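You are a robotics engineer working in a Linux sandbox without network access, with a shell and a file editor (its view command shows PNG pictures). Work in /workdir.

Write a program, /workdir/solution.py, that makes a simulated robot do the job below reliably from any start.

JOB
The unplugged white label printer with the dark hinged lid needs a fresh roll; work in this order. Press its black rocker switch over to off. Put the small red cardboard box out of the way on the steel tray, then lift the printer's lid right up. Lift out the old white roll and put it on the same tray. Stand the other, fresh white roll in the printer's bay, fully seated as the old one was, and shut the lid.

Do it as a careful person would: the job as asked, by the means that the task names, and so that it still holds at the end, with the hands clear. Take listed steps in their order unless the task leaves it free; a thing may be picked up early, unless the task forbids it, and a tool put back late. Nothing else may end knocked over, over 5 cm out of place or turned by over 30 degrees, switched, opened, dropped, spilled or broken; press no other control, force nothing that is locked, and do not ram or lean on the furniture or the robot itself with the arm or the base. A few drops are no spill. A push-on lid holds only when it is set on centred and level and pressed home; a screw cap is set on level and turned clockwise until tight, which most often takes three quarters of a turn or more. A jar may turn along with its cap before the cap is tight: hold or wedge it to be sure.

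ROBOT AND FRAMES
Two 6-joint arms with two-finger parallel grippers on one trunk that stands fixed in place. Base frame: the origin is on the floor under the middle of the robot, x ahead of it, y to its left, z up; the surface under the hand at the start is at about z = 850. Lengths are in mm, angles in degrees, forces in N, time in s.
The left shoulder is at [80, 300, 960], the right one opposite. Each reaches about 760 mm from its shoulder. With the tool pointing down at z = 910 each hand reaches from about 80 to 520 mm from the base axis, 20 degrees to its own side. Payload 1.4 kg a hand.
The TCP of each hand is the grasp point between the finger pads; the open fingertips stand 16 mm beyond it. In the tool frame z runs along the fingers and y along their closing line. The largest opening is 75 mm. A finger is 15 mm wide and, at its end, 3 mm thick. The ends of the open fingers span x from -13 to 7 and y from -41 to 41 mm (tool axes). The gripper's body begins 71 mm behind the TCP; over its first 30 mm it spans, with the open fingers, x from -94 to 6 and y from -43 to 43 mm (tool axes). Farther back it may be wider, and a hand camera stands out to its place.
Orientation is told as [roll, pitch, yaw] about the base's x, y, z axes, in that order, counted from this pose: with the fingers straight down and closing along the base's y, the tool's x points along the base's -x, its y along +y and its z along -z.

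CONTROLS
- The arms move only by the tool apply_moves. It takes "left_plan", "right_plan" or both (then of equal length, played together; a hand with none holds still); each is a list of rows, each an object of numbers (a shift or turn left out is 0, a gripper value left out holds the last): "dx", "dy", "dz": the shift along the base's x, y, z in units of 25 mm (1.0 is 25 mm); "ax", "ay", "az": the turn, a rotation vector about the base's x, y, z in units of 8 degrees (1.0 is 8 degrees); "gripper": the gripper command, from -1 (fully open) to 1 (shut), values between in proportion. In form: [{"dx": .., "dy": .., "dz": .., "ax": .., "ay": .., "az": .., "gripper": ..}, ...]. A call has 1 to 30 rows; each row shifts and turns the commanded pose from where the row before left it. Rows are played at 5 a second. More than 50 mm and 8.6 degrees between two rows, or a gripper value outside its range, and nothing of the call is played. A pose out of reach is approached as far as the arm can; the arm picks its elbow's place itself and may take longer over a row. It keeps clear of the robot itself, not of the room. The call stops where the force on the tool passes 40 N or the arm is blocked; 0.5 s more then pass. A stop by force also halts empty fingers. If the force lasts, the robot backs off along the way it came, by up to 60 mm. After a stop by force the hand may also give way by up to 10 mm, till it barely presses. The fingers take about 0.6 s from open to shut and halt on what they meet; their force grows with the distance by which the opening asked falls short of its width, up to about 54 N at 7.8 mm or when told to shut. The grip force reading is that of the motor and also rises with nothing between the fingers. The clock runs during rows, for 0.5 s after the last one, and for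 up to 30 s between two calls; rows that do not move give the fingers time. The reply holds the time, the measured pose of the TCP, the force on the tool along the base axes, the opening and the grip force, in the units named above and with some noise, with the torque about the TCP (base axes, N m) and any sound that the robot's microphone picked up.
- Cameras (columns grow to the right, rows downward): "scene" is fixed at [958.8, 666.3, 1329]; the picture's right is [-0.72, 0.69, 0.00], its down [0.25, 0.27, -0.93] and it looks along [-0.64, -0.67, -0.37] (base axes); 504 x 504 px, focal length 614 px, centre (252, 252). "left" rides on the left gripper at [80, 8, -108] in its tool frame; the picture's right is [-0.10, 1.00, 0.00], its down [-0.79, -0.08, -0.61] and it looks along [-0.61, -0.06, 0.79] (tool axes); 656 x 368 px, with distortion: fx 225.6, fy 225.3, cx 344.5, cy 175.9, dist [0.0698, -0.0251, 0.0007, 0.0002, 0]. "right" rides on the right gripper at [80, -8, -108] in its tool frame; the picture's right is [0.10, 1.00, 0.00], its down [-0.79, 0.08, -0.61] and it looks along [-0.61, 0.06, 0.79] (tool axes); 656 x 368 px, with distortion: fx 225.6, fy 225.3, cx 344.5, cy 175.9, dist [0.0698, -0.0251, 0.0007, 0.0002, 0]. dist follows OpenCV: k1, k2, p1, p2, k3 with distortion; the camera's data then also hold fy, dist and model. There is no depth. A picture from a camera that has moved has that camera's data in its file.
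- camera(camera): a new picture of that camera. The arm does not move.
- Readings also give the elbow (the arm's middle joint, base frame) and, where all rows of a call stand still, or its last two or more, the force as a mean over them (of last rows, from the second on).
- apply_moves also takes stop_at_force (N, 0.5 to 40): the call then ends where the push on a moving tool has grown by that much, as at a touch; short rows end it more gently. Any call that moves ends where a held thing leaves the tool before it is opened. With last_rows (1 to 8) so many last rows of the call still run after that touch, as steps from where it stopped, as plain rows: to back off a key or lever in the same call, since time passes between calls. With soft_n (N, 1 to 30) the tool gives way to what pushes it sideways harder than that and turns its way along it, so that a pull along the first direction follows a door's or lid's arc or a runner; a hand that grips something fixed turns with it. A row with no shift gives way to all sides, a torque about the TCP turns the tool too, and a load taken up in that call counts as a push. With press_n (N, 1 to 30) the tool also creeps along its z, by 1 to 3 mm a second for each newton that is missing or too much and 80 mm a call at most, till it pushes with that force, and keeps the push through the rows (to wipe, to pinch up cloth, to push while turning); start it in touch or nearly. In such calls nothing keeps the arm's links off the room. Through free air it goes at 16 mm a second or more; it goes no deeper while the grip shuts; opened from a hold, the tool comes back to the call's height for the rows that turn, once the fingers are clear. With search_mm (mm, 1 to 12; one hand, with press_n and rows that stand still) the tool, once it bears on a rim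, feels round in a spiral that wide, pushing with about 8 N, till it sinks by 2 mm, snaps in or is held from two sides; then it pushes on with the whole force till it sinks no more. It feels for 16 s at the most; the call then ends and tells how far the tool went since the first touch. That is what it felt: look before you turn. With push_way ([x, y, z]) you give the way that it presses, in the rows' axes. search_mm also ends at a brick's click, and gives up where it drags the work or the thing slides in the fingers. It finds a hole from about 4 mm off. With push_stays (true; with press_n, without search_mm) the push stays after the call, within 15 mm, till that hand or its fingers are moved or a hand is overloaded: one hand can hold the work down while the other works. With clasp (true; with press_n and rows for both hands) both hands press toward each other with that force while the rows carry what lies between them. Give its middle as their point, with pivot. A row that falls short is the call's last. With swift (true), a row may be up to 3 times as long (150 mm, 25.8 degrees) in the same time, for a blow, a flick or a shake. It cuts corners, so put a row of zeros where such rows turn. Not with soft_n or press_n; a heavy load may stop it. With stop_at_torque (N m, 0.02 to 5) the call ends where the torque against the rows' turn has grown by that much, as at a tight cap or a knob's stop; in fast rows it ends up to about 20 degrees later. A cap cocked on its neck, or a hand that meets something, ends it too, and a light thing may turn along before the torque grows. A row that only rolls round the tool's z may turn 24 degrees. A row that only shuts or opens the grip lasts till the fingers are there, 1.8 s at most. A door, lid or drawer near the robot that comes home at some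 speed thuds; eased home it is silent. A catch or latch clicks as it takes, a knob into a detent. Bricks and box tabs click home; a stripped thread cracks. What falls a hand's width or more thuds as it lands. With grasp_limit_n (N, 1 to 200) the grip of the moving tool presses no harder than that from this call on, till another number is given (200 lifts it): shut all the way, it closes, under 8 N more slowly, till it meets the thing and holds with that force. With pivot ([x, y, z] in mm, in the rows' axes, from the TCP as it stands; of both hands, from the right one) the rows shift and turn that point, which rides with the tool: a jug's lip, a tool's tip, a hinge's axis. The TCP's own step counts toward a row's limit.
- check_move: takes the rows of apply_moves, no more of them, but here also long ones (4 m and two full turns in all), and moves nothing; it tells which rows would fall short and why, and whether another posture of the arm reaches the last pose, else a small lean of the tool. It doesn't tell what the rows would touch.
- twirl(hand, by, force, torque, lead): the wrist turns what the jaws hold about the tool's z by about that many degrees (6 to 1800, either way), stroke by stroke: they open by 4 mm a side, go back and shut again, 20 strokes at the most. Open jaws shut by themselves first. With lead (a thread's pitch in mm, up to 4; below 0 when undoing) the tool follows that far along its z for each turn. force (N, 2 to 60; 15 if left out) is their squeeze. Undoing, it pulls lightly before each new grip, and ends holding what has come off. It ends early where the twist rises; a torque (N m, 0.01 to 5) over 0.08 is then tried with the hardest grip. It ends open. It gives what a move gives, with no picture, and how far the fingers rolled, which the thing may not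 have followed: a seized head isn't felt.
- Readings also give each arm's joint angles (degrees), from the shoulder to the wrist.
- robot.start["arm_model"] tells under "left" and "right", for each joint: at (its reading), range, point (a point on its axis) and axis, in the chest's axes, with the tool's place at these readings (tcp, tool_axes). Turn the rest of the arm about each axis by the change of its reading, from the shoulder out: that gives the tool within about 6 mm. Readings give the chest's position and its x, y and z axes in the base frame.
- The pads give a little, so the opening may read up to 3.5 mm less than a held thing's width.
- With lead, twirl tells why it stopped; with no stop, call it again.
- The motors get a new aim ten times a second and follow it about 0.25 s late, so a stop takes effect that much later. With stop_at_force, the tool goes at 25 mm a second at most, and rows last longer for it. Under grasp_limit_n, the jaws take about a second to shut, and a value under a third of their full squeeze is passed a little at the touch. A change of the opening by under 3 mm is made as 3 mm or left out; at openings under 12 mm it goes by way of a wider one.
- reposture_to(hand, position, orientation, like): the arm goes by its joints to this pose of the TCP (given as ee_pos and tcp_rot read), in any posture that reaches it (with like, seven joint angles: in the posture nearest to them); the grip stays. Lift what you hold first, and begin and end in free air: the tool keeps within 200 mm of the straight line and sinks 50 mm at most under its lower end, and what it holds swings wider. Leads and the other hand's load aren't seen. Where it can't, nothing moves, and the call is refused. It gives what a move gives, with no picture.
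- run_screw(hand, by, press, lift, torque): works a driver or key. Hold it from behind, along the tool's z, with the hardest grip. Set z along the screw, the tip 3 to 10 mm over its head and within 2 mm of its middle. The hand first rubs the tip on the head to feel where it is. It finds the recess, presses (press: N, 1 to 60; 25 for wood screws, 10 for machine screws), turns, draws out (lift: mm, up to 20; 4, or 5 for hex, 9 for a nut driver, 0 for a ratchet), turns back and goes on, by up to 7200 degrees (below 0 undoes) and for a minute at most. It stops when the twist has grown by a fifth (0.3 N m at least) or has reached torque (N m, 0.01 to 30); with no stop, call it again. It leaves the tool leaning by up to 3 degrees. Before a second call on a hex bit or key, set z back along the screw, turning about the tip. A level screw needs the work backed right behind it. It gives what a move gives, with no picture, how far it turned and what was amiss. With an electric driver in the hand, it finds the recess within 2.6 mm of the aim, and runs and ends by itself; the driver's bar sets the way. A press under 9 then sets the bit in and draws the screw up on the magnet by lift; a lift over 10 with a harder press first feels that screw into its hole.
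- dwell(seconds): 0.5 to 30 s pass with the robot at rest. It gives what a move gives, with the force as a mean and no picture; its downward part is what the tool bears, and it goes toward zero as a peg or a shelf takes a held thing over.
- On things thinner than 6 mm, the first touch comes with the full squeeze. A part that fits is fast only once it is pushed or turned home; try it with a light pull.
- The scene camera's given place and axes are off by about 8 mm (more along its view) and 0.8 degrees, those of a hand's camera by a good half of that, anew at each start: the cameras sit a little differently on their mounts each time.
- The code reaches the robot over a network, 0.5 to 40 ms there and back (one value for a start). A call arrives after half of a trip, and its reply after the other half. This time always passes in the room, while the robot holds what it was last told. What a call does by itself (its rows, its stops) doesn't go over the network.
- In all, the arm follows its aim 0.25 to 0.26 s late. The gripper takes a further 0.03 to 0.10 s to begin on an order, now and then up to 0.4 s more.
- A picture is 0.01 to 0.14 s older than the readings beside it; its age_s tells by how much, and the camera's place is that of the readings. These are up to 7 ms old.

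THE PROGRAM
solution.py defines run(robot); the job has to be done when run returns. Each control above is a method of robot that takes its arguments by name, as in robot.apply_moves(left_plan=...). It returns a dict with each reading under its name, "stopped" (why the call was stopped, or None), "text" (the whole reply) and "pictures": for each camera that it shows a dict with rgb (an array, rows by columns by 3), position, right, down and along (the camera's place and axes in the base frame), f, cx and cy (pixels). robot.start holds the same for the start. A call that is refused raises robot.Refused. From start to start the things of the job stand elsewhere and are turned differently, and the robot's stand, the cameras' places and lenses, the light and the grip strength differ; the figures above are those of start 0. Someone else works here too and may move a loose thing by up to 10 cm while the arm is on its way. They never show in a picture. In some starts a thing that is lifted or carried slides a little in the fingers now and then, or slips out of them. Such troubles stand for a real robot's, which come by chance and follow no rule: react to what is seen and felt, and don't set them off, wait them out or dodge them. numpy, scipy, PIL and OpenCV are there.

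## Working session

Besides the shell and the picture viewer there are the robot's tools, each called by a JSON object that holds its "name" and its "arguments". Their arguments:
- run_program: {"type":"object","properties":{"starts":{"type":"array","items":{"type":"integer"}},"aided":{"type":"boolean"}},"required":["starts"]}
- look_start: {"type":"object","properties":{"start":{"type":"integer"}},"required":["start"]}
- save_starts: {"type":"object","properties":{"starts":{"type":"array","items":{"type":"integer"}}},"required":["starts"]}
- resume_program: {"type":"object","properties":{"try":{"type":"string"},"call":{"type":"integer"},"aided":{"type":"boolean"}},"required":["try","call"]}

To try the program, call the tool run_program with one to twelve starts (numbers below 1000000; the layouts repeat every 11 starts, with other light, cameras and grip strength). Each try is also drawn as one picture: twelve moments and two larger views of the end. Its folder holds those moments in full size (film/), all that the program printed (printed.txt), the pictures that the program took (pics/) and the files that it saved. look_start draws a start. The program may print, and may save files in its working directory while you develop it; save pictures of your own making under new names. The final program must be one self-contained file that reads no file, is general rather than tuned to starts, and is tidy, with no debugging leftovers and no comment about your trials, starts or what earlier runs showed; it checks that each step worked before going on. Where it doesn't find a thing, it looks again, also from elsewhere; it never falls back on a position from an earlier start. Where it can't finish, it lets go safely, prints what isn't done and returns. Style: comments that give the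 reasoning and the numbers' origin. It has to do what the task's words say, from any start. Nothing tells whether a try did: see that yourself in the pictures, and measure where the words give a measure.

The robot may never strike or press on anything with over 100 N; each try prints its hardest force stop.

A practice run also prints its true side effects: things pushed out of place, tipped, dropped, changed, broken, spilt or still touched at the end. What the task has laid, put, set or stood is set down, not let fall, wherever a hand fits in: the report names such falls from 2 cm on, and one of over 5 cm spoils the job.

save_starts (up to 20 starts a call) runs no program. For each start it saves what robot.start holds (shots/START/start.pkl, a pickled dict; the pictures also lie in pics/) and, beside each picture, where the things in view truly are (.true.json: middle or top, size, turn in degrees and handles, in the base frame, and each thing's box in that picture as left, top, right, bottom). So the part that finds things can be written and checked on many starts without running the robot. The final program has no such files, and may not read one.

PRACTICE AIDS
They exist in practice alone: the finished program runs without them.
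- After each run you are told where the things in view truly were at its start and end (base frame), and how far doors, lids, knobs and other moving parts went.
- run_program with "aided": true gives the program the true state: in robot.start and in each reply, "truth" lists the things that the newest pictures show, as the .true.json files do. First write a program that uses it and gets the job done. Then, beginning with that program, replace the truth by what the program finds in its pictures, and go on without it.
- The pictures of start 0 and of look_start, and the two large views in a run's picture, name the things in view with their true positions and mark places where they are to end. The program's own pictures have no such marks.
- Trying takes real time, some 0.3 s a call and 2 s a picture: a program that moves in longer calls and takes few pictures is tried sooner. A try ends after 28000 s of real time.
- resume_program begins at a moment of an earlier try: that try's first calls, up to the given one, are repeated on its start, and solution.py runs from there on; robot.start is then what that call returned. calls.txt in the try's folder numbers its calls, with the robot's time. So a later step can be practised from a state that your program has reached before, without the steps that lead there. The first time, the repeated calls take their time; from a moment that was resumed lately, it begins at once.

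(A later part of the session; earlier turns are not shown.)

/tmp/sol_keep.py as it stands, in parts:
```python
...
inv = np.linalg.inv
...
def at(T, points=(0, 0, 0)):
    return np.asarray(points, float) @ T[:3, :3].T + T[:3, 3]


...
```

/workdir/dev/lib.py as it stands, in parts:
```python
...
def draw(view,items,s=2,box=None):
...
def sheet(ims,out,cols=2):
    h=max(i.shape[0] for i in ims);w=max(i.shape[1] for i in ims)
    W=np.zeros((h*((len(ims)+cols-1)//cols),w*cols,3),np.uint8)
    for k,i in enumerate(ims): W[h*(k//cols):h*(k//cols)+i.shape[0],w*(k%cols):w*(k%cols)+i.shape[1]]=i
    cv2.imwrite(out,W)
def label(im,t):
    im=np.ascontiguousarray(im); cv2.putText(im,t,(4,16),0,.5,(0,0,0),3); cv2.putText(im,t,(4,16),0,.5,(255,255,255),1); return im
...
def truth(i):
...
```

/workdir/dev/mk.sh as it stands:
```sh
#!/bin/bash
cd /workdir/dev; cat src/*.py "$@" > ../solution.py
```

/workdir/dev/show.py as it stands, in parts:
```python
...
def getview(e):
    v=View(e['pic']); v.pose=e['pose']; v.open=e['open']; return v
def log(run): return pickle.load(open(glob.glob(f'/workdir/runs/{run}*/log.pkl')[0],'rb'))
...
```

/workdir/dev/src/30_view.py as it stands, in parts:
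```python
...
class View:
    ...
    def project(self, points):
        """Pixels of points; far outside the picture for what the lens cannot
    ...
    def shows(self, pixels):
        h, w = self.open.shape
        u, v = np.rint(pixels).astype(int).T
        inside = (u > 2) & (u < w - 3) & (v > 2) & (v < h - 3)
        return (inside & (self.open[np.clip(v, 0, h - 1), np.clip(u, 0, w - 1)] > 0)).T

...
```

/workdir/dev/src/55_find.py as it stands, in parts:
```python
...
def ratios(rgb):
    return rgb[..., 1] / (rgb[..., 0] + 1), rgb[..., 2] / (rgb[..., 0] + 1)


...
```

```bash
cd /workdir/dev; cat src/70_job.py; cat dbg.py drop.py
```

```text
# ---------------------------------------------------------------------------
# The job.
# ---------------------------------------------------------------------------
TRIES = 6
# Further places to look from (x, y to the arm's own side, z, tilt), all well over the things.
LOOKOUTS = ((430, 190, 1060, 25), (430, 400, 1020, 20), (390, 60, 1080, 35))


def jumped(a, b):
    """Whether two poses differ by more than the errors of aim explain."""
    d, w = gap(a, b)
    return norm(d) > 20 or norm(w) > 12


class Job:
    def __init__(self, robot):
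        self.left, self.right = self.arms = [Arm(robot, "left"), Arm(robot, "right")]
        self.box, self.old, self.fresh = things = [red_box(), label_roll("old roll"), label_roll("fresh roll")]
        self.world = World(robot, self.arms, things)
        self.seen = []   # the things in the newest picture

    # ----- Looking and going -----

    def look(self, arm=None):
        world = self.world
        view = world.look(arm)
        if world.known and self.box.pose is None:
            # The box is in the lid's way and the old roll under it; pictures have to bear that out.
            self.box.expect(world.printer @ shift(0, 57, LID_TOP))
            self.old.expect(world.printer @ shift(BAY))
        self.seen = notice(world, view) if world.known else []
        return view

    def go(self, arm, goal, width=None):
        """Travels to a pose, after the other arm has made way."""
        for other in self.arms:
            if other is not arm:
                self.withdraw(other, other.aside)
        return self.move(arm, goal, width)

    def move(self, arm, goal, width=None):
        points = np.vstack([hand_points(w) for w in {arm.width, width} - {None}])
        if arm.load:
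            corners = at(inv(arm.hold), arm.load.shape[0].corners)
            points = np.r_[points, np.c_[corners, np.full(len(corners), 3)]]
        return travel(arm, goal, points, self.world.obstacles(arm.load), width=width)

    def withdraw(self, arm, rest):
        if norm(gap(arm.pose, rest)[0]) > 40:
            self.move(arm, rest, None if arm.load else OPEN)   # shut fingers would be in the camera's way

    def go_home(self):
        """The hand that is farther in goes first."""
        for arm in sorted(self.arms, key=lambda arm: arm.side * at(arm.pose)[1]):
            self.withdraw(arm, arm.home)

    def lookouts(self):
        """Yields pictures of the bench: from where the arms rest, then from elsewhere."""
        self.go_home()
        for arm in (self.right, None, self.left):
            yield self.look(arm)
        for x, y, z, tilt in LOOKOUTS:
            for arm in self.arms:
                self.go(arm, pose(aimed(0, tilt), (x, y * arm.side, z)))
                yield self.look(arm)

    def find(self, thing):
        """Looks till the thing is seen: near its last place first, then anywhere."""
        for _ in range(2):
            if thing in self.seen or any(thing in self.seen for _ in self.lookouts()):
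                return
            thing.range = Thing.ANYWHERE
        raise Trouble(f"the {thing.name} is not to be seen")

    def find_tray(self):
        """A whole tray scores about 1.4, and other things up to 0.6."""
        world, views = self.world, []
        for view in self.lookouts():
            views = views[-2:] + [view]
            if len(views) == 3 and world.known:
                for each in views:
                    each.pose = each.place(world.state)
                score, T = see_tray(world, views)
                if score > 0.85:
                    world.tray = T
                    return
        raise Trouble(f"the {'tray' if world.known else 'printer'} is not to be seen")

    def survey(self):
        for arm in self.arms:
            arm.line(shift(60 * Z) @ arm.pose, 25)
        self.find_tray()

    def approach(self, arm, goal, width, shows):
        """Comes to goal(0) by way of goal(HOVER), taking new aim on the way.
        Gives up if the picture from there fails `shows`, or if the goal has jumped."""
        far = vantage(self.world, arm, goal(HOVER), width)
        if far is not None and norm(gap(arm.pose, goal(HOVER))[0]) > 60:
            self.go(arm, far, width)
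            before = goal(0)
            self.look(arm)
            if jumped(before, goal(0)):
                return False
        self.go(arm, goal(HOVER), width)
        stood = arm.pose
        for back, nearer in ((HOVER, CLOSE), (CLOSE, 0)):
            shown = shows(self.look(arm)) or back < HOVER
            if not shown or jumped(arm.pose, goal(back)):
                if back < HOVER:
                    arm.line(stood)
                return False
            if norm(gap(arm.pose, goal(back))[0]) > 4:
                arm.line(goal(back))
            arm.line(goal(nearer), 4 + nearer / 3)
        if arm.settle(goal(0)) > 4:
            arm.line(stood)
            return False
        return True

    # ----- The switch -----

    def switch_off(self):
        world = self.world
        for _ in range(TRIES):
            arm, touch = plan_press(world)

            def over(height):
                return world.printer @ PANEL @ shift(height * Z) @ touch

            if not self.approach(arm, lambda back: over(back + 7), 0, lambda view: view.anchored):
                continue
            # The rocker snaps over after 3 mm; the rest allows for the aim's error and the arm's give.
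            for depth in (1, 4, 7, 10):
                arm.line(over(-depth), 4, free=False)
                clicked = "click" in arm.reply["text"]
                if clicked:
                    break
            arm.line(over(HOVER + 7))
            angle = see_rocker(world, self.look(arm)) or 0
            if angle < (3 if clicked else -3):
                return
        raise Trouble("the switch did not go over")

    # ----- The lid -----

    def read_lid(self, view):
        """Seen from the tab, the lid's angle is good to 2 degrees; its outline then scores 0.5 or more."""
        angle, score = see_lid(self.world, view)
        if score > 0.4:
            self.world.lid = float(np.clip(angle, 0, LID_OPEN))
        return score > 0.4

    def swing_lid(self, target):
        """Leads the tab between the fingers, unclamped, so that the printer is not dragged."""
        world = self.world
        for _ in range(TRIES):
            arm, cage = plan_cage(world)

            def tool(angle, back=0.0):
                return world.printer @ swung(angle) @ cage @ shift(-back * Z)

            if not self.approach(arm, lambda back: tool(world.lid, back), UNCAGED,
                                 lambda view: self.read_lid(view) or view.anchored):
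                continue
            arm.grip(CAGE)
            end = target + (OVERSWING if target else -OVERSWING)
            stops = [world.lid, (world.lid + target) / 2, 0.92 * target + 0.08 * world.lid, end]
            for a, b in zip(stops, stops[1:]):
                arc = [tool(a + (b - a) * t) for t in pacing(abs(b - a), 1.2 if b == end else 4)]
                moved = arm.play(arm.joints(np.array(arc)), free=False)
                reached = min(np.arange(LID_OPEN + 1), key=lambda angle: norm(gap(arm.pose, tool(angle))[0]))
                world.lid = float(reached)
                if not moved or abs(reached - b) > 10:
                    break
                if b != end:
                    self.look(arm)
            arm.line(tool(world.lid), 4, free=False)
            arm.grip(UNCAGED)
            arm.line(tool(world.lid, HOVER))
            told = self.read_lid(self.look(arm)) or any(map(self.read_lid, self.lookouts()))
            if told and abs(world.lid - target) <= (5 if target else 3):
                return
        raise Trouble("the lid did not follow")

    # ----- Carrying -----

    def holds(self, arm):
        """Whether the load is still between the fingers; if not, it may have fallen anywhere."""
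        if abs(arm.width - arm.load.width) > 6:
            thing, arm.load = arm.load, None
            thing.expect(arm.pose @ inv(arm.hold), Thing.ANYWHERE)
            arm.grip(thing.opening)
            self.seen = []
        return arm.load is not None

    def pick(self, arm, thing, grasp):
        thing.width = thing.across(grasp[:3, 1])
        if not self.approach(arm, lambda back: backed(thing.pose @ grasp, back), thing.opening, lambda view: thing in self.seen):
            return False
        arm.relax()
        arm.grip(0, grasp_limit_n=thing.squeeze)
        if abs(arm.width - thing.width) > 4:
            self.let_go(arm, thing)
            return False
        # The fingers centre it on their closing line.
        arm.load, arm.hold = thing, inv(thing.pose) @ arm.pose
        arm.hold = arm.hold @ shift(Y * at(inv(arm.hold))[1])
        lifted = shift(thing.lift * Z) @ arm.pose
        arm.line(lifted, 8) and arm.settle(lifted, 4)
        return self.holds(arm)

    def put(self, arm, thing, targets, rise):
        """Sets the load down at the best of the poses that targets() gives. It
        lets go only where it meets the surface within `rise` mm of its height."""
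        world = self.world
        for attempt in range(TRIES):
            poses = targets()
            target = poses[handling(world, arm, thing, poses @ arm.hold).argmax()]
            self.go(arm, shift(thing.lift * Z) @ target @ arm.hold)
            for _ in range(2):
                if not self.holds(arm):
                    return False
                view = self.look(arm)
                fit = see_load(arm, view)
                if fit.match > 0.55 and fit.count > 15:
                    arm.hold = inv(fit.pose) @ arm.pose
                if attempt == 0 and inside(world.tray, at(target), TRAY_HALF) and not tray_stays(world, view):
                    self.find_tray()
                    missed = True
                    break
                poses = targets()
                misses = [norm(d) + norm(w) / 5 for d, w in (gap(target, T) for T in poses)]
                target, missed = poses[np.argmin(misses)], min(misses) > 20
                over = shift(thing.lift * Z) @ target @ arm.hold
                steady = norm(gap(arm.pose, over)[0]) < 8
                if missed or arm.settle(over, 1.5) < 4 and steady:
                    break
            if missed or norm(gap(arm.pose, over)[0]) > 8:
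                continue
            above = arm.lower(target @ arm.hold)
            if not self.holds(arm):
                return False
            if above < rise:
                thing.expect(target)
                self.let_go(arm, thing)
                return True
            arm.line(over, 8)
        raise Trouble(f"the {thing.name} finds no rest")

    def let_go(self, arm, thing):
        arm.grip(thing.opening)
        arm.load = None
        arm.play(legs(arm, [backed(arm.pose, back) for back in (CLOSE, HOVER)], 12))
        self.look(arm)

    def bring(self, thing, targets, arrived, rise):
        """Finds, takes and sets down a thing, till pictures show that it has arrived."""
        world, set_down = self.world, False
        for _ in range(2 * TRIES):
            self.find(thing)
            if set_down and arrived(thing):
                return
            # Where a thing can wait for the other hand or a new grasp.
            stop = (0, 57, LID_TOP) if world.lid < 10 else BAY if thing is self.old else None
            arm, grasp, turn_at_stop = plan_move(world, thing, targets(thing), None if stop is None else world.printer @ turns(stop))
            if not self.pick(arm, thing, grasp):
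                set_down = False
            elif turn_at_stop is None:
                set_down = self.put(arm, thing, lambda: targets(thing), rise)
            else:
                self.put(arm, thing, lambda: thing.alike(world.printer @ turns(stop)[turn_at_stop]), 10)
        raise Trouble(f"the {thing.name} did not get there")

    def tray_places(self, thing):
        """Spots 55 mm or more inside the tray's walls, and clear of what lies there."""
        spots = grid((-34, 0, 34), (-72, -45, 45, 72), (TRAY_FLOOR,))
        others = [at(other.pose) for other in self.world.things if other is not thing and other.pose is not None]
        free = [spot for spot in spots if all(norm(at(self.world.tray, spot) - other) > 75 for other in others)]
        return self.world.tray @ np.vstack([turns(spot) for spot in free])

    def on_tray(self, thing):
        return inside(self.world.tray, at(thing.pose), TRAY_HALF - 10)

    def bay_places(self, _):
        return self.world.printer @ turns(BAY, 5)

    def in_bay(self, thing):
        return (abs(at(inv(self.world.printer), at(thing.pose)) - BAY) < (12, 12, 5)).all()

    def to_tray(self, thing):
        self.bring(thing, self.tray_places, self.on_tray, 15)

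    def give_up(self):
        """Sets down whatever is held, right where it is, and clears the hands."""
        for arm in self.arms:
            if arm.load:
                for _ in range(8):
                    if arm.lower(shift(-20 * Z) @ arm.pose) > -12:
                        break
                arm.load.expect(arm.pose @ inv(arm.hold))
                self.let_go(arm, arm.load)
        self.go_home()


def run(robot):
    job = Job(robot)
    steps = [("find the printer and the tray", job.survey),
             ("switch the printer off", job.switch_off),
             ("put the box on the tray", lambda: job.to_tray(job.box)),
             ("lift the lid", lambda: job.swing_lid(LID_OPEN)),
             ("put the old roll on the tray", lambda: job.to_tray(job.old)),
             # The bay's rim is 21 mm over its floor.
             ("stand the fresh roll in the bay", lambda: job.bring(job.fresh, job.bay_places, job.in_bay, 8)),
             ("shut the lid", lambda: job.swing_lid(0)),
             ("clear the hands", job.go_home)]
    for done, (_, step) in enumerate(steps):
        try:
            step()
        except (Trouble, robot.Refused) as trouble:
            print(f"Stopped: {trouble}. Not done: " + "; ".join(name for name, _ in steps[done:]) + ".")
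            try:
                job.give_up()
            except (Trouble, robot.Refused) as trouble:
                print(f"The hands stay where they are: {trouble}.")
            return
    print("Done: the printer is off and shut, with the fresh roll in it.")


# ---- development hooks ----
import pickle,time,sys
np.set_printoptions(precision=1,suppress=True,linewidth=200)
LOG=[]; TXT=open('trace.txt','w'); N=[0]; TR={}
def say(*a): print(f'[{N[0]}]',*a,file=TXT,flush=True)
def desc(T):
    z=T[:3,2]; h=np.degrees(np.arctan2(z[1],z[0])); t=np.degrees(np.arccos(np.clip(-z[2],-1,1))); r=rotvec(aimed(h,t).T@T[:3,:3])[2]; return f'{at(T)} h{h:.0f} t{t:.0f} r{r:.0f}'
_vi=View.__init__
def _init(self,p): _vi(self,p); self.pic=p
View.__init__=_init
def wrap(owner,name,after=None,before=None):
    f=owner[name] if isinstance(owner,dict) else getattr(owner,name)
    def g(*a,**k):
        b=before and before(*a,**k); r=f(*a,**k)
        if after: after(r,b,*a,**k)
        return r
    if isinstance(owner,dict): owner[name]=g
    else: setattr(owner,name,g)
def _looked(v,b,job,arm=None):
    W=job.world
    LOG.append(dict(name=f'{len(LOG)} {arm.name if arm else "scene"} {sys._getframe(2).f_code.co_name}',pic=v.pic,pose=v.pose,open=v.open,P=W.printer,lid=W.lid,tray=W.tray,anchored=v.anchored,hand=arm and arm.name,tool=arm and arm.pose,width=arm and arm.width,
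       things={t.name:t.pose for t in W.things},seen=[t.name for t in job.seen],load=arm and arm.load and arm.load.name,hold=arm and arm.hold,call=N[0],truth=TR.get('last'),pre=TR['pre']))
    say('look',LOG[-1]['name'],'A' if v.anchored else '-',gap(b,inv(W.printer)@arm.pose)[0] if arm else '','P',W.state[:3],*[f'{t.name} {at(t.pose)}'+(f' {yaw_of(t.pose):.0f}' if t.name=='red box' else '') for t in job.seen])
wrap(Job,'look',_looked,lambda job,arm=None:arm and inv(job.world.printer)@arm.pose)
def _sent(r,b,arm,reply):
    t=arm.reply['text'].split('\n'); extra=[l for l in t if l and not l.startswith(('left_','right_','chest','time')) and 'joints allow' not in l]
    if N[0] and (extra or arm.reply['stopped']): say('  reply',arm.name,arm.reply['stopped'],extra,'w',arm.width,'F',arm.force,desc(arm.pose))
wrap(Arm,'read',_sent)
wrap(Arm,'lower',lambda r,b,arm,goal:say('lower',arm.name,f'{r:.1f}',gap(goal,arm.pose)[0],arm.force))
wrap(Arm,'grip',lambda r,b,arm,w,**k:say('grip',arm.name,w,arm.width,gap(b,arm.pose)[0]),lambda arm,w,**k:arm.pose)
wrap(Arm,'settle',lambda r,b,arm,goal,*a:say('settle',arm.name,b,'->',gap(goal,arm.pose)[0],N[0]),lambda arm,goal,*a:gap(goal,arm.pose)[0])
def _line(r,b,arm,goal,*a,**k):
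    if sys._getframe(2).f_code.co_name=='lower': say('     step',gap(goal,arm.pose)[0],arm.force)
wrap(Arm,'line',_line)
def _pre(W,arm=None): TR['pre']=dict(state=W.state.copy(),cov=W.cov.copy(),q=arm and arm.q,travelled=arm and arm.travelled,mount=arm and arm.mount,loose=[t.pose for t in W.things])
wrap(World,'look',None,_pre)
G=globals()
wrap(G,'travel',lambda r,b,arm,goal,*a,**k:say('travel',arm.name,desc(goal),'err',gap(goal,arm.pose)[0],'t',arm.reply['time']))
wrap(G,'plan_move',lambda r,b,w,th,*a:say('plan',th.name,r[0].name,desc(th.pose@r[1]),r[2]))
wrap(G,'see_lid',lambda r,b,*a:say('  lid',r[0],round(r[1],2)))
wrap(G,'see_rocker',lambda r,b,*a:say('  rocker',r))
wrap(G,'see_tray',lambda r,b,*a:say('  tray',round(r[0],2),at(r[1]),round(yaw_of(r[1]))))
wrap(G,'see_load',lambda r,b,arm,v:say('  load',round(r.match,2),round(r.count),*gap(arm.pose@inv(arm.hold),r.pose)))
for n in('approach','pick','put','switch_off','swing_lid','bring'): wrap(Job,n,lambda r,b,*a,n=n:say('==',n,r))
_run=run
class Proxy:
    def __init__(s,r): s.r=r; s.start=r.start; s.Refused=r.Refused
    def __getattr__(s,n):
        def f(**k):
            N[0]+=1; out=getattr(s.r,n)(**k)
            if n=='camera': TR['last']=out.get('truth')
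            return out
        return f
def run(robot):
    try: _run(Proxy(robot))
    finally: pickle.dump(LOG,open('log.pkl','wb'))


# ---- practice only: let go of the load somewhere on the way ----
RNG=[None]; DROPS={}; MOST={'red box':2,'old roll':2,'fresh roll':2}; SKIP_SWITCH=True
_play=Arm.play
def play(arm,path,width=None,free=True,**k):
    f=sys._getframe(1)
    if RNG[0] is None: RNG[0]=np.random.default_rng(int(abs(arm.robot.start['pictures']['scene']['rgb'].astype(int).sum())))
    if arm.load and f.f_code.co_name=='travel' and DROPS.get(arm.load.name,0)<MOST[arm.load.name] and len(path)>8:
        pts=np.array([at(arm.pose_at(q)) for q in path]); s=np.r_[0,np.cumsum(norm(np.diff(pts,axis=0),axis=1))]
        if s[-1]>100:
            DROPS[arm.load.name]=DROPS.get(arm.load.name,0)+1
            n=int(np.searchsorted(s,RNG[0].uniform(5,min(0.75*s[-1],200))))
            _send=arm.send; w=arm.load.opening
            def send(rows,**o):
                rows=[dict(r) for r in rows]
                for r in rows[n:]: r['gripper']=float(1-2*w/OPEN)
                return _send(rows,**o)
            arm.send=send; _play(arm,path[:n+3],free=False); del arm.send
            arm.grip(20); say('DROP',arm.load.name,pts[min(n,len(pts)-1)]); return False
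    return _play(arm,path,width,free,**k)
Arm.play=play
if SKIP_SWITCH: Job.switch_off=lambda job:None
```

```bash
cd /workdir/dev; ./mk.sh; cat show.py v.py c2.py ed.py sm.sh; ls ../runs | tail -22; python3 -c "
import pickle
L=pickle.load(open('../runs/016_start2/log.pkl','rb'))
print(len(L)); 
for i,l in enumerate(L): print(l['name'],l['anchored'],l['seen'])
print(L[-1]['truth'])
"
```

```text
from lib import *
def getview(e):
    v=View(e['pic']); v.pose=e['pose']; v.open=e['open']; return v
def log(run): return pickle.load(open(glob.glob(f'/workdir/runs/{run}*/log.pkl')[0],'rb'))
def crop(e,centre,items,s=3,size=(220,150)):
    v=getview(e); u=v.project(at(e['P'],centre)); h,w=v.open.shape
    x0=int(np.clip(u[0]-size[0]/2,0,w-size[0])); y0=int(np.clip(u[1]-size[1]/2,0,h-size[1]))
    return label(draw(v,items,s,(x0,y0,x0+size[0],y0+size[1])),e['name'])
from show import *
# v.py run idx... : log pictures with outlines
run=sys.argv[1]; L=log(run); ims=[]; s=float(os.environ.get('S',1))
for i in map(int,sys.argv[2:]):
    e=L[i]; v=getview(e); items=[]
    if os.environ.get('O','1')=='1':
        items=[(PRINTER+plain(LID,swung(e['lid'])),e['P'])]+[(BOX if n=='red box' else ROLL,T) for n,T in e['things'].items() if T is not None]
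    im=draw(v,items,s) if s==int(s) else cv2.resize(draw(v,items,2),None,fx=s/2,fy=s/2,interpolation=cv2.INTER_AREA)
    ims.append(label(im,e['name']))
sheet(ims,'/tmp/v.png',int(os.environ.get('C',2)))
from show import *
import time
class FW(World):
    def __init__(s,P,lid=0): s.state=np.r_[at(P)[:2],yaw_of(P)]; s.lid=lid; s.tray=None; s.things=[]; s.known=True
def tp(t,C): return C@level((*t['centre'][:2],t['foot_top_z'][0]),t['yaw'])
if __name__=='__main__':
  for e in log('007')+log('006'):
    v=getview(e); tr=e['truth']; la=tr['label printer lid']['now']; W=FW(e['P'],la); C=e['P']@shift(-520,90,-850); t0=time.time()
    out=[e['name']]
    for f in see_boxes(W,v):
        d,w=gap(tp(tr['spare parts box'],C),f.pose); out.append(f'box {f.match:.2f} {f.count:.0f} {d} {(w[2]+90)%180-90:.1f}')
    for f in see_rolls(W,v):
        d=min((gap(tp(tr[k],C),f.pose)[0] for k in('old','fresh') if k in tr),key=norm); out.append(f'roll {f.match:.2f} {f.count:.0f} {d}')
    if e['name'].startswith(('home','scene','box over','box left','old over','old left')):
        s,T=see_tray(W,[v]); d,w=gap(tp(tr['steel tray'],C),T); out.append(f'tray {s:.2f} {d} {(yaw_of(T)-tr["steel tray"]["yaw"]+90)%180-90:.1f}')
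    r=see_rocker(W,v); out+=[f'rocker {r:.1f} ({tr["label printer power switch"]["now"]})'] if r else []
    a,s=see_lid(W,v); out.append(f'lid {a} ({la}) {s:.2f}')
    print(' | '.join(out),round(time.time()-t0,1))
def sub(p,*pairs):
    p='/workdir/dev/src/'+p if '/' not in p else p
    s=open(p).read()
    for a,b in zip(pairs[::2],pairs[1::2]):
        assert s.count(a)==1,(p,a,s.count(a)); s=s.replace(a,b)
    open(p,'w').write(s)
def between(p,a,b,new):
    p='/workdir/dev/src/'+p
    s=open(p).read(); i=s.index(a); j=s.index(b,i) if b else len(s); open(p,'w').write(s[:i]+new+s[j:])
#!/bin/bash
# summary of the notable lines of traces
for d in "$@"; do echo "--- $d"; grep -E "lower|reply|False|plan|  lid|rocker|  load|  tray|approach - " /workdir/runs/$d/trace.txt | cut -c1-${W:-140}; done
014_start5678
014_start90210
015_start100
015_start22
015_start23
015_start25
015_start27
015_start28
015_start29
015_start31
015_start41
015_start59
015_start67
015_start777
016_start0
016_start1
016_start2
016_start3
016_start5
016_start6
016_start7
016_start9
11
0 right lookouts True ['fresh roll']
1 scene lookouts True ['red box', 'fresh roll']
2 left lookouts True ['red box']
3 right approach True ['red box', 'fresh roll']
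4 right approach True ['red box', 'fresh roll']
5 right approach True ['red box', 'fresh roll']
6 right lookouts True ['fresh roll']
7 scene lookouts True ['fresh roll']
8 left lookouts True []
9 left lookouts True []
10 right lookouts True ['red box', 'fresh roll']
[{'name': 'label printer power switch', 'centre': [562.0, -227.0, 888.0], 'handles': [[562.0, -236.0, 884.0]], 'moves': 'turns', 'axis': [1.0, 0.0, 0.0], 'pivot': [562.0, -226.0, 887.0], 'now': 7.0, 'shut_open': [-7.0, 7.0]}, {'name': 'spare parts box', 'centre': [475.0, 4.0, 873.0], 'size': [70.0, 35.0, 18.0], 'yaw': 48.0, 'tilt': 157, 'foot_top_z': [850.0, 897.0]}, {'name': 'steel tray', 'centre': [468.0, 160.0, 862.0], 'size': [180.0, 260.0, 25.0], 'yaw': 179.0, 'tilt': 0, 'foot_top_z': [850.0, 875.0]}, {'name': 'label printer lid', 'centre': [520.0, -87.0, 959.0], 'handles': [[520.0, -138.0, 950.0]], 'moves': 'turns', 'axis': [-1.0, 0.0, 0.0], 'pivot': [520.0, -37.0, 932.0], 'now': -0.0, 'shut_open': [0.0, 100.0]}, {'name': 'label roll', 'centre': [593.0, -299.0, 873.0], 'size': [54.0, 54.0, 46.0], 'yaw': 176.0, 'tilt': 0, 'foot_top_z': [850.0, 896.0]}, {'name': 'label printer', 'centre': [520.0, -140.0, 890.0], 'size': [120.0, 210.0, 80.0], 'yaw': 0.0, 'tilt': 0, 'foot_top_z': [850.0, 930.0]}, {'name': 'label printer print key', 'centre': [528.0, -233.0, 882.0], 'handles': [[528.0, -234.0, 884.0]], 'moves': 'slides', 'axis': [0.0, 0.54, -0.84], 'now': -0.0, 'shut_open': [0.0, 3.0]}, {'name': 'label printer cord', 'centre': [544.0, 8.0, 890.0], 'corners': [[590.0, 9.0, 883.0], [530.0, 34.0, 903.0], [528.0, 13.0, 915.0], [550.0, -34.0, 874.0]], 'top_z': 917.0}, {'name': 'label printer plug', 'centre': [620.0, 10.0, 872.0], 'size': [36.0, 40.0, 45.0], 'yaw': -89.0, 'tilt': 0, 'foot_top_z': [850.0, 895.0]},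 {'name': 'crimp-top vial', 'centre': [706.0, -200.0, 869.0], 'size': [12.0, 12.0, 33.0], 'yaw': -90.0, 'tilt': 0, 'foot_top_z': [853.0, 886.0]}, {'name': 'crimp-top vial', 'centre': [706.0, -172.0, 869.0], 'size': [12.0, 12.0, 33.0], 'yaw': -90.0, 'tilt': 0, 'foot_top_z': [853.0, 886.0]}, {'name': 'crimp-top vial', 'centre': [706.0, -228.0, 869.0], 'size': [12.0, 12.0, 33.0], 'yaw': -90.0, 'tilt': 0, 'foot_top_z': [853.0, 886.0]}, {'name': 'black vial rack', 'centre': [720.0, -200.0, 858.0], 'size': [96.0, 68.0, 16.0], 'yaw': -90.0, 'tilt': 0, 'foot_top_z': [850.0, 866.0]}, {'name': 'green-capped vial', 'centre': [706.0, -344.0, 869.0], 'size': [12.0, 12.0, 33.0], 'yaw': -105.0, 'tilt': 0, 'foot_top_z': [853.0, 886.0]}, {'name': 'green-capped vial', 'centre': [706.0, -372.0, 869.0], 'size': [12.0, 12.0, 33.0], 'yaw': -81.0, 'tilt': 0, 'foot_top_z': [853.0, 886.0]}, {'name': 'beaker', 'centre': [720.0, -10.0, 885.0], 'size': [55.0, 52.0, 70.0], 'yaw': -90.0, 'tilt': 0, 'foot_top_z': [850.0, 920.0]}]
```

```bash
cd /workdir/dev; cat lib.py | head -40; cat > t_f0.py <<'E'
from show import *
for r in ['016_start0','016_start2','016_start3','016_start5','016_start6','016_start7','016_start9','015_start100']:
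    L=log(r); print(r,len(L),[ (i,e['hand']) for i,e in enumerate(L)][-1])
    t=L[-1]['truth']
    if t:
        for x in t:
            if x['name'] in('spare parts box','label roll'): print('   ',x)
E
python3 t_f0.py; grep -n "left the tool" -B6 -A3 ../runs/015_start100/trace.txt ../runs/014_start21/trace.txt | cut -c1-230
```

```text
import glob,pickle,json,os,sys
for _f in sorted(glob.glob('/workdir/dev/src/*.py')): exec(compile(open(_f).read(),_f,'exec'))
np.set_printoptions(precision=1,suppress=True,linewidth=200)
def draw(view,items,s=2,box=None):
    s=int(s)
    im=cv2.resize((255*(view.rgb[...,::-1]/255)**.7).astype(np.uint8),None,fx=s,fy=s,interpolation=cv2.INTER_CUBIC)
    for c in cv2.findContours(1-view.open,cv2.RETR_LIST,cv2.CHAIN_APPROX_SIMPLE)[0]: cv2.polylines(im,[(c*s).astype(np.int32)],True,(255,255,0),1)
    for shape,T in items:
        o=Outline(view,shape,T)
        if not len(o.points): continue
        off,st=o.edges(2)
        for p,a,b in zip(o.pixels,off,st):
            cv2.circle(im,tuple(np.rint(((p+.5)*s-.5)*16).astype(int).tolist()),16,(0,160,0) if abs(a)<1.2 and b>.4 else (255,0,255),-1,cv2.LINE_AA,4)
    if box is not None: im=im[int(box[1]*s):int(box[3]*s),int(box[0]*s):int(box[2]*s)]
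    return im
def sheet(ims,out,cols=2):
    h=max(i.shape[0] for i in ims);w=max(i.shape[1] for i in ims)
    W=np.zeros((h*((len(ims)+cols-1)//cols),w*cols,3),np.uint8)
    for k,i in enumerate(ims): W[h*(k//cols):h*(k//cols)+i.shape[0],w*(k%cols):w*(k%cols)+i.shape[1]]=i
    cv2.imwrite(out,W)
def label(im,t):
    im=np.ascontiguousarray(im); cv2.putText(im,t,(4,16),0,.5,(0,0,0),3); cv2.putText(im,t,(4,16),0,.5,(255,255,255),1); return im
def load_pic(path):
    p=json.load(open(path[:-4]+'.json')); p['rgb']=cv2.imread(path)[...,::-1].copy(); return p
def truth(i):
    seen={}
    for j in sorted(map(int,os.listdir('/workdir/shots'))):
        if j%11==i%11:
            for c in ['scene','left','right']:
                for t in json.load(open(f'/workdir/shots/{j}/pics/000_{c}.true.json'))['things']:
                    n=t['name']
                    if n=='label roll': n='old' if t['centre'][2]>900 else 'fresh'
                    seen.setdefault(n,t)
    l=seen['label printer lid']['centre']
    seen['P']=level((l[0],l[1]-53,850))
    return seen
016_start0 28 (27, 'right')
    {'name': 'spare parts box', 'centre': [471.0, 113.0, 867.0], 'size': [70.0, 35.0, 18.0], 'yaw': -37.0, 'tilt': 90, 'foot_top_z': [850.0, 885.0]}
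    {'name': 'label roll', 'centre': [515.0, -196.0, 873.0], 'size': [54.0, 54.0, 46.0], 'yaw': -174.0, 'tilt': 0, 'foot_top_z': [850.0, 896.0]}
016_start2 11 (10, 'right')
    {'name': 'spare parts box', 'centre': [475.0, 4.0, 873.0], 'size': [70.0, 35.0, 18.0], 'yaw': 48.0, 'tilt': 157, 'foot_top_z': [850.0, 897.0]}
    {'name': 'label roll', 'centre': [593.0, -299.0, 873.0], 'size': [54.0, 54.0, 46.0], 'yaw': 176.0, 'tilt': 0, 'foot_top_z': [850.0, 896.0]}
016_start3 98 (97, 'right')
    {'name': 'spare parts box', 'centre': [542.0, 313.0, 861.0], 'size': [70.0, 35.0, 18.0], 'yaw': 3.0, 'tilt': 180, 'foot_top_z': [852.0, 870.0]}
    {'name': 'label roll', 'centre': [509.0, -31.0, 942.0], 'size': [54.0, 54.0, 46.0], 'yaw': 0.0, 'tilt': 29, 'foot_top_z': [909.0, 975.0]}
    {'name': 'label roll', 'centre': [557.0, -283.0, 873.0], 'size': [54.0, 54.0, 46.0], 'yaw': -164.0, 'tilt': 0, 'foot_top_z': [850.0, 896.0]}
016_start5 21 (20, 'left')
    {'name': 'spare parts box', 'centre': [461.0, 123.0, 861.0], 'size': [70.0, 35.0, 18.0], 'yaw': 32.0, 'tilt': 0, 'foot_top_z': [852.0, 870.0]}
    {'name': 'label roll', 'centre': [567.0, -328.0, 873.0], 'size': [54.0, 54.0, 46.0], 'yaw': -156.0, 'tilt': 0, 'foot_top_z': [850.0, 896.0]}
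016_start6 58 (57, 'right')
    {'name': 'spare parts box', 'centre': [518.0, 212.0, 861.0], 'size': [70.0, 35.0, 18.0], 'yaw': -11.0, 'tilt': 0, 'foot_top_z': [852.0, 870.0]}
    {'name': 'label roll', 'centre': [469.0, -45.0, 877.0], 'size': [54.0, 54.0, 46.0], 'yaw': -93.0, 'tilt': 90, 'foot_top_z': [849.0, 905.0]}
    {'name': 'label roll', 'centre': [586.0, -273.0, 873.0], 'size': [54.0, 54.0, 46.0], 'yaw': 126.0, 'tilt': 0, 'foot_top_z': [850.0, 896.0]}
016_start7 18 (17, 'left')
    {'name': 'spare parts box', 'centre': [413.0, 131.0, 859.0], 'size': [70.0, 35.0, 18.0], 'yaw': -106.0, 'tilt': 0, 'foot_top_z': [850.0, 868.0]}
    {'name': 'label roll', 'centre': [538.0, -268.0, 873.0], 'size': [54.0, 54.0, 46.0], 'yaw': 122.0, 'tilt': 0, 'foot_top_z': [850.0, 896.0]}
016_start9 30 (29, 'right')
    {'name': 'spare parts box', 'centre': [514.0, 43.0, 882.0], 'size': [70.0, 35.0, 18.0], 'yaw': -9.0, 'tilt': 91, 'foot_top_z': [850.0, 915.0]}
    {'name': 'label roll', 'centre': [615.0, -343.0, 873.0], 'size': [54.0, 54.0, 46.0], 'yaw': 175.0, 'tilt': 0, 'foot_top_z': [850.0, 896.0]}
015_start100 41 (40, 'right')
../runs/015_start100/trace.txt-75-[89] look 22 left approach A [0.1 0.3 0.2] P [476.6 -90.5  -0.2] fresh roll [ 584.6 -305.3  851.5]
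../runs/015_start100/trace.txt-76-[96] settle left [ 0.2  0.2 -1.9] -> [ 0.9 -1.6  0.7] 96
../runs/015_start100/trace.txt-77-[96] == approach True
../runs/015_start100/trace.txt-78-[98] grip left 0 53.1 [-0.2  0.3 -0.6]
../runs/015_start100/trace.txt-79-[99] settle left [ 0.   2.  -1.9] -> [ 0.   2.  -1.9] 99
../runs/015_start100/trace.txt-80-[99] == pick True
../runs/015_start100/trace.txt:81:[100]   reply left stopped in row 6 (left hand): the held thing left the tool; the commanded pose is now the measured one ['stopped in row 6 (left hand): the held thing left the tool; the commande
../runs/015_start100/trace.txt-82-[100] travel left [450.9 308.6 925. ] h-0 t46 r-1 err [ -73.4 -351.9  111.6] t 197.6
../runs/015_start100/trace.txt-83-[101] grip left 70.19299157619096 70.1 [-0.   0.1 -0. ]
../runs/015_start100/trace.txt-84-[101] == put False
--
../runs/014_start21/trace.txt-144-[154] look 39 right approach A [ 0.7 -0.   0.8] P [524.3 -37.8   0.1] fresh roll [ 643.1 -172.8  851.7]
../runs/014_start21/trace.txt-145-[155] settle right [ 0.6 -0.5  0.5] -> [ 0.6 -0.5  0.5] 155
../runs/014_start21/trace.txt-146-[155] == approach True
../runs/014_start21/trace.txt-147-[157] grip right 0 53.2 [-0.8 -0.2 -0.9]
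../runs/014_start21/trace.txt-148-[161] settle right [-3.  -0.4 -9. ] -> [-1.5 -0.5 -1.7] 161
../runs/014_start21/trace.txt-149-[161] == pick True
../runs/014_start21/trace.txt:150:[162]   reply right stopped in row 5 (right hand): the held thing left the tool; the commanded pose is now the measured one ['stopped in row 5 (right hand): the held thing left the tool; the comma
../runs/014_start21/trace.txt-151-[162] travel right [520.4  14.6 982.7] h35 t42 r-0 err [  81.3 -116.9    3.9] t 293.6
../runs/014_start21/trace.txt-152-[163] grip right 70.36195834048888 70.3 [-0.1  0.3  0. ]
../runs/014_start21/trace.txt-153-[163] == put False
```

```bash
cd /workdir/dev; cat > t_f1.py <<'E'
from show import *
ims=[]
for r,c in [('016_start0',(471,113,867)),('016_start2',(475,4,873)),('016_start3',(509,-31,942)),('016_start6',(469,-45,877)),('016_start9',(514,43,882)),('015_start100',(470,-35,936))]:
    L=log(r); n=0
    for e in L[-9:]:
        if n==5: break
        if e['hand'] is None or 1:
            v=getview(e); t=e['truth']
            P0=truth(int(r.split('start')[1]))['P']
            p=at(e['P']@inv(P0),c); u=v.project(p)
            if not v.shows(u[None])[0]: continue
            h,w=v.open.shape; x0=int(np.clip(u[0]-50,0,w-100)); y0=int(np.clip(u[1]-40,0,h-80))
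            ims.append(label(draw(v,[],3,(x0,y0,x0+100,y0+80)),r[4:]+' '+e['name'][:9])); n+=1
    ims+= [np.zeros((10,10,3),np.uint8)]*(5-n)
sheet(ims,'/tmp/v.png',5)
E
python3 t_f1.py
```

```text
(no output)
```

View /tmp/v.png

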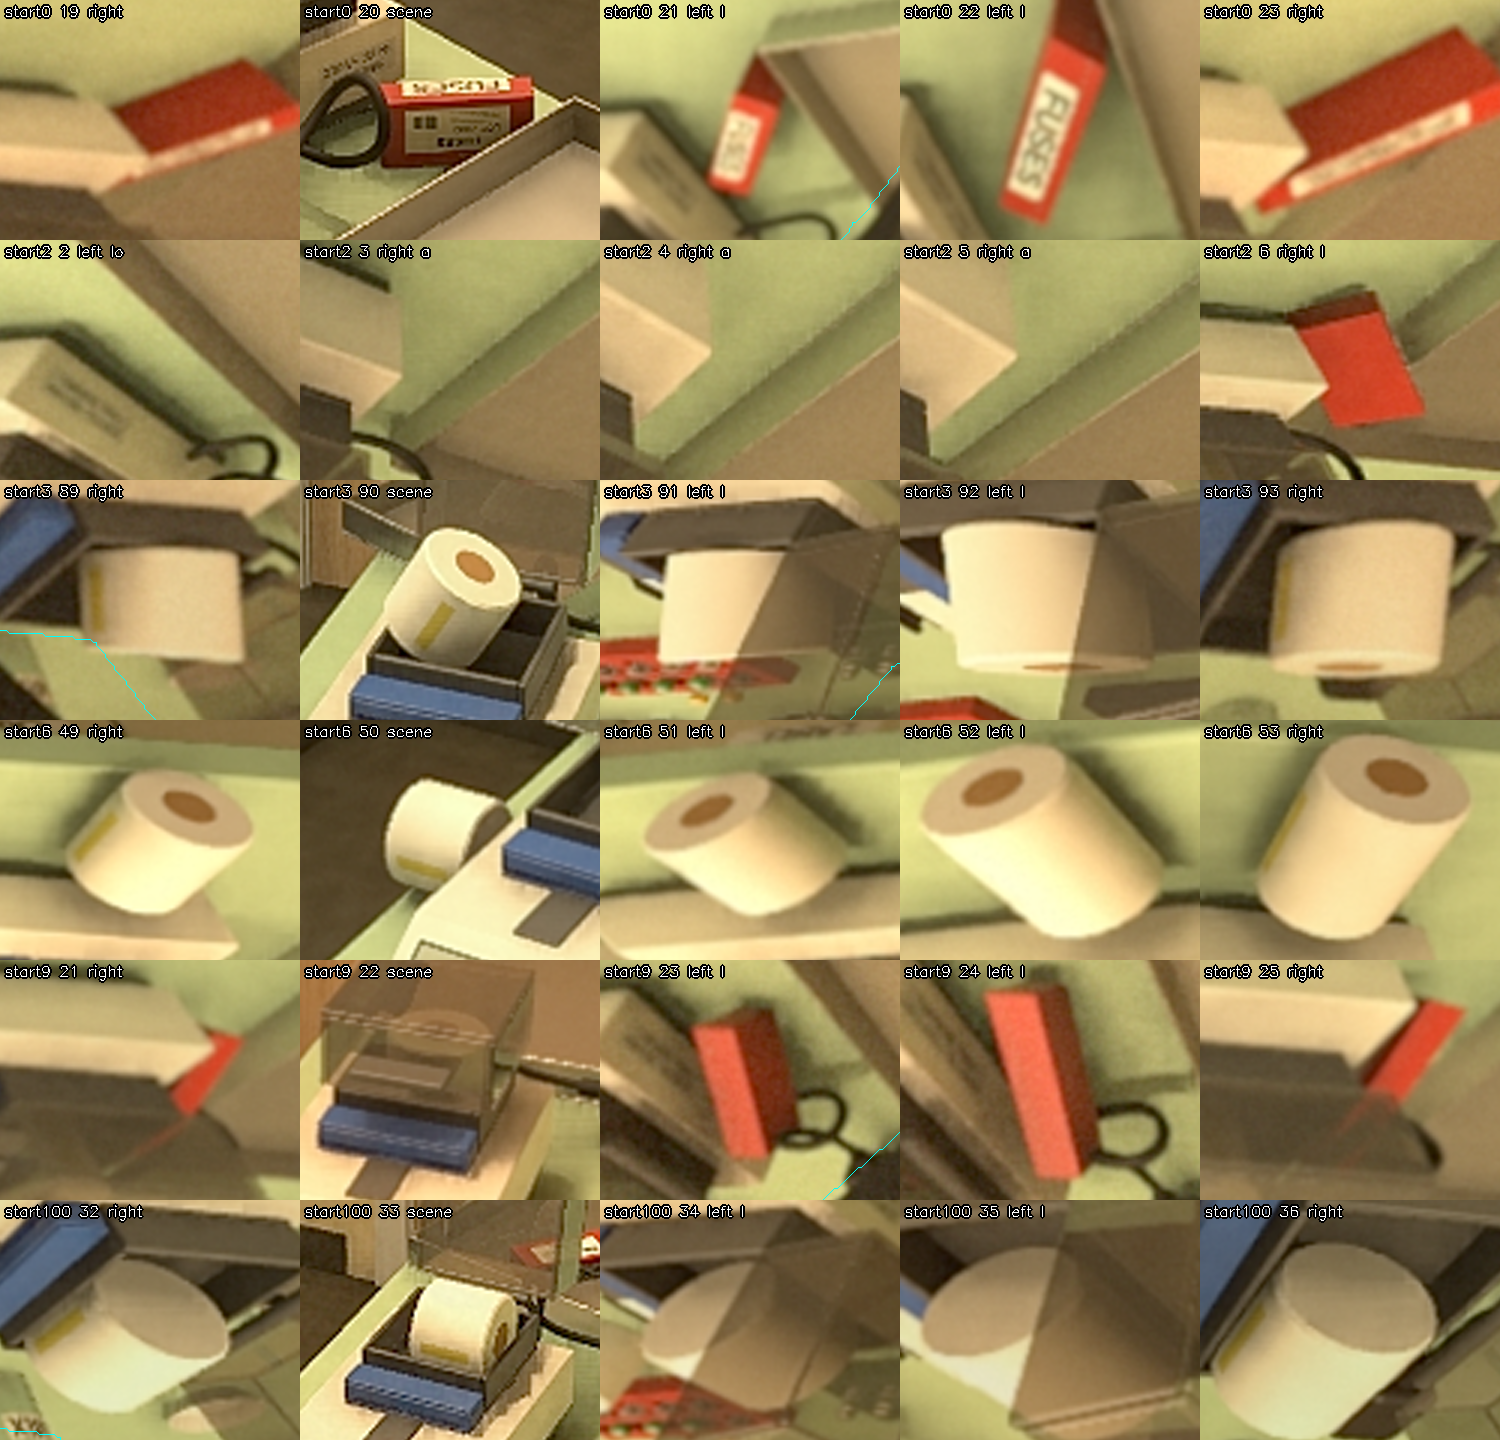

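```bash
cd /workdir/dev; cat > t_f2.py <<'E'
from show import *
ims=[]
for r in ['016_start3','016_start6','015_start100']:
    L=log(r)
    for e in L[-9:-6]:
        v=getview(e); g,b=ratios(cv2.GaussianBlur(v.rgb,(0,0),1))
        m=(g>0.76)&(g<0.93)&(b>0.52)&(v.rgb[...,0]>130)
        im=draw(v,[],1); im2=im.copy(); im2[m]=(255,0,255)
        im=cv2.addWeighted(im,.6,im2,.4,0)
        ims.append(cv2.resize(im,None,fx=368/im.shape[0]*.8,fy=368/im.shape[0]*.8,interpolation=cv2.INTER_AREA))
sheet(ims,'/tmp/v.png',3)
E
python3 t_f2.py
```

```text
(no output)
```

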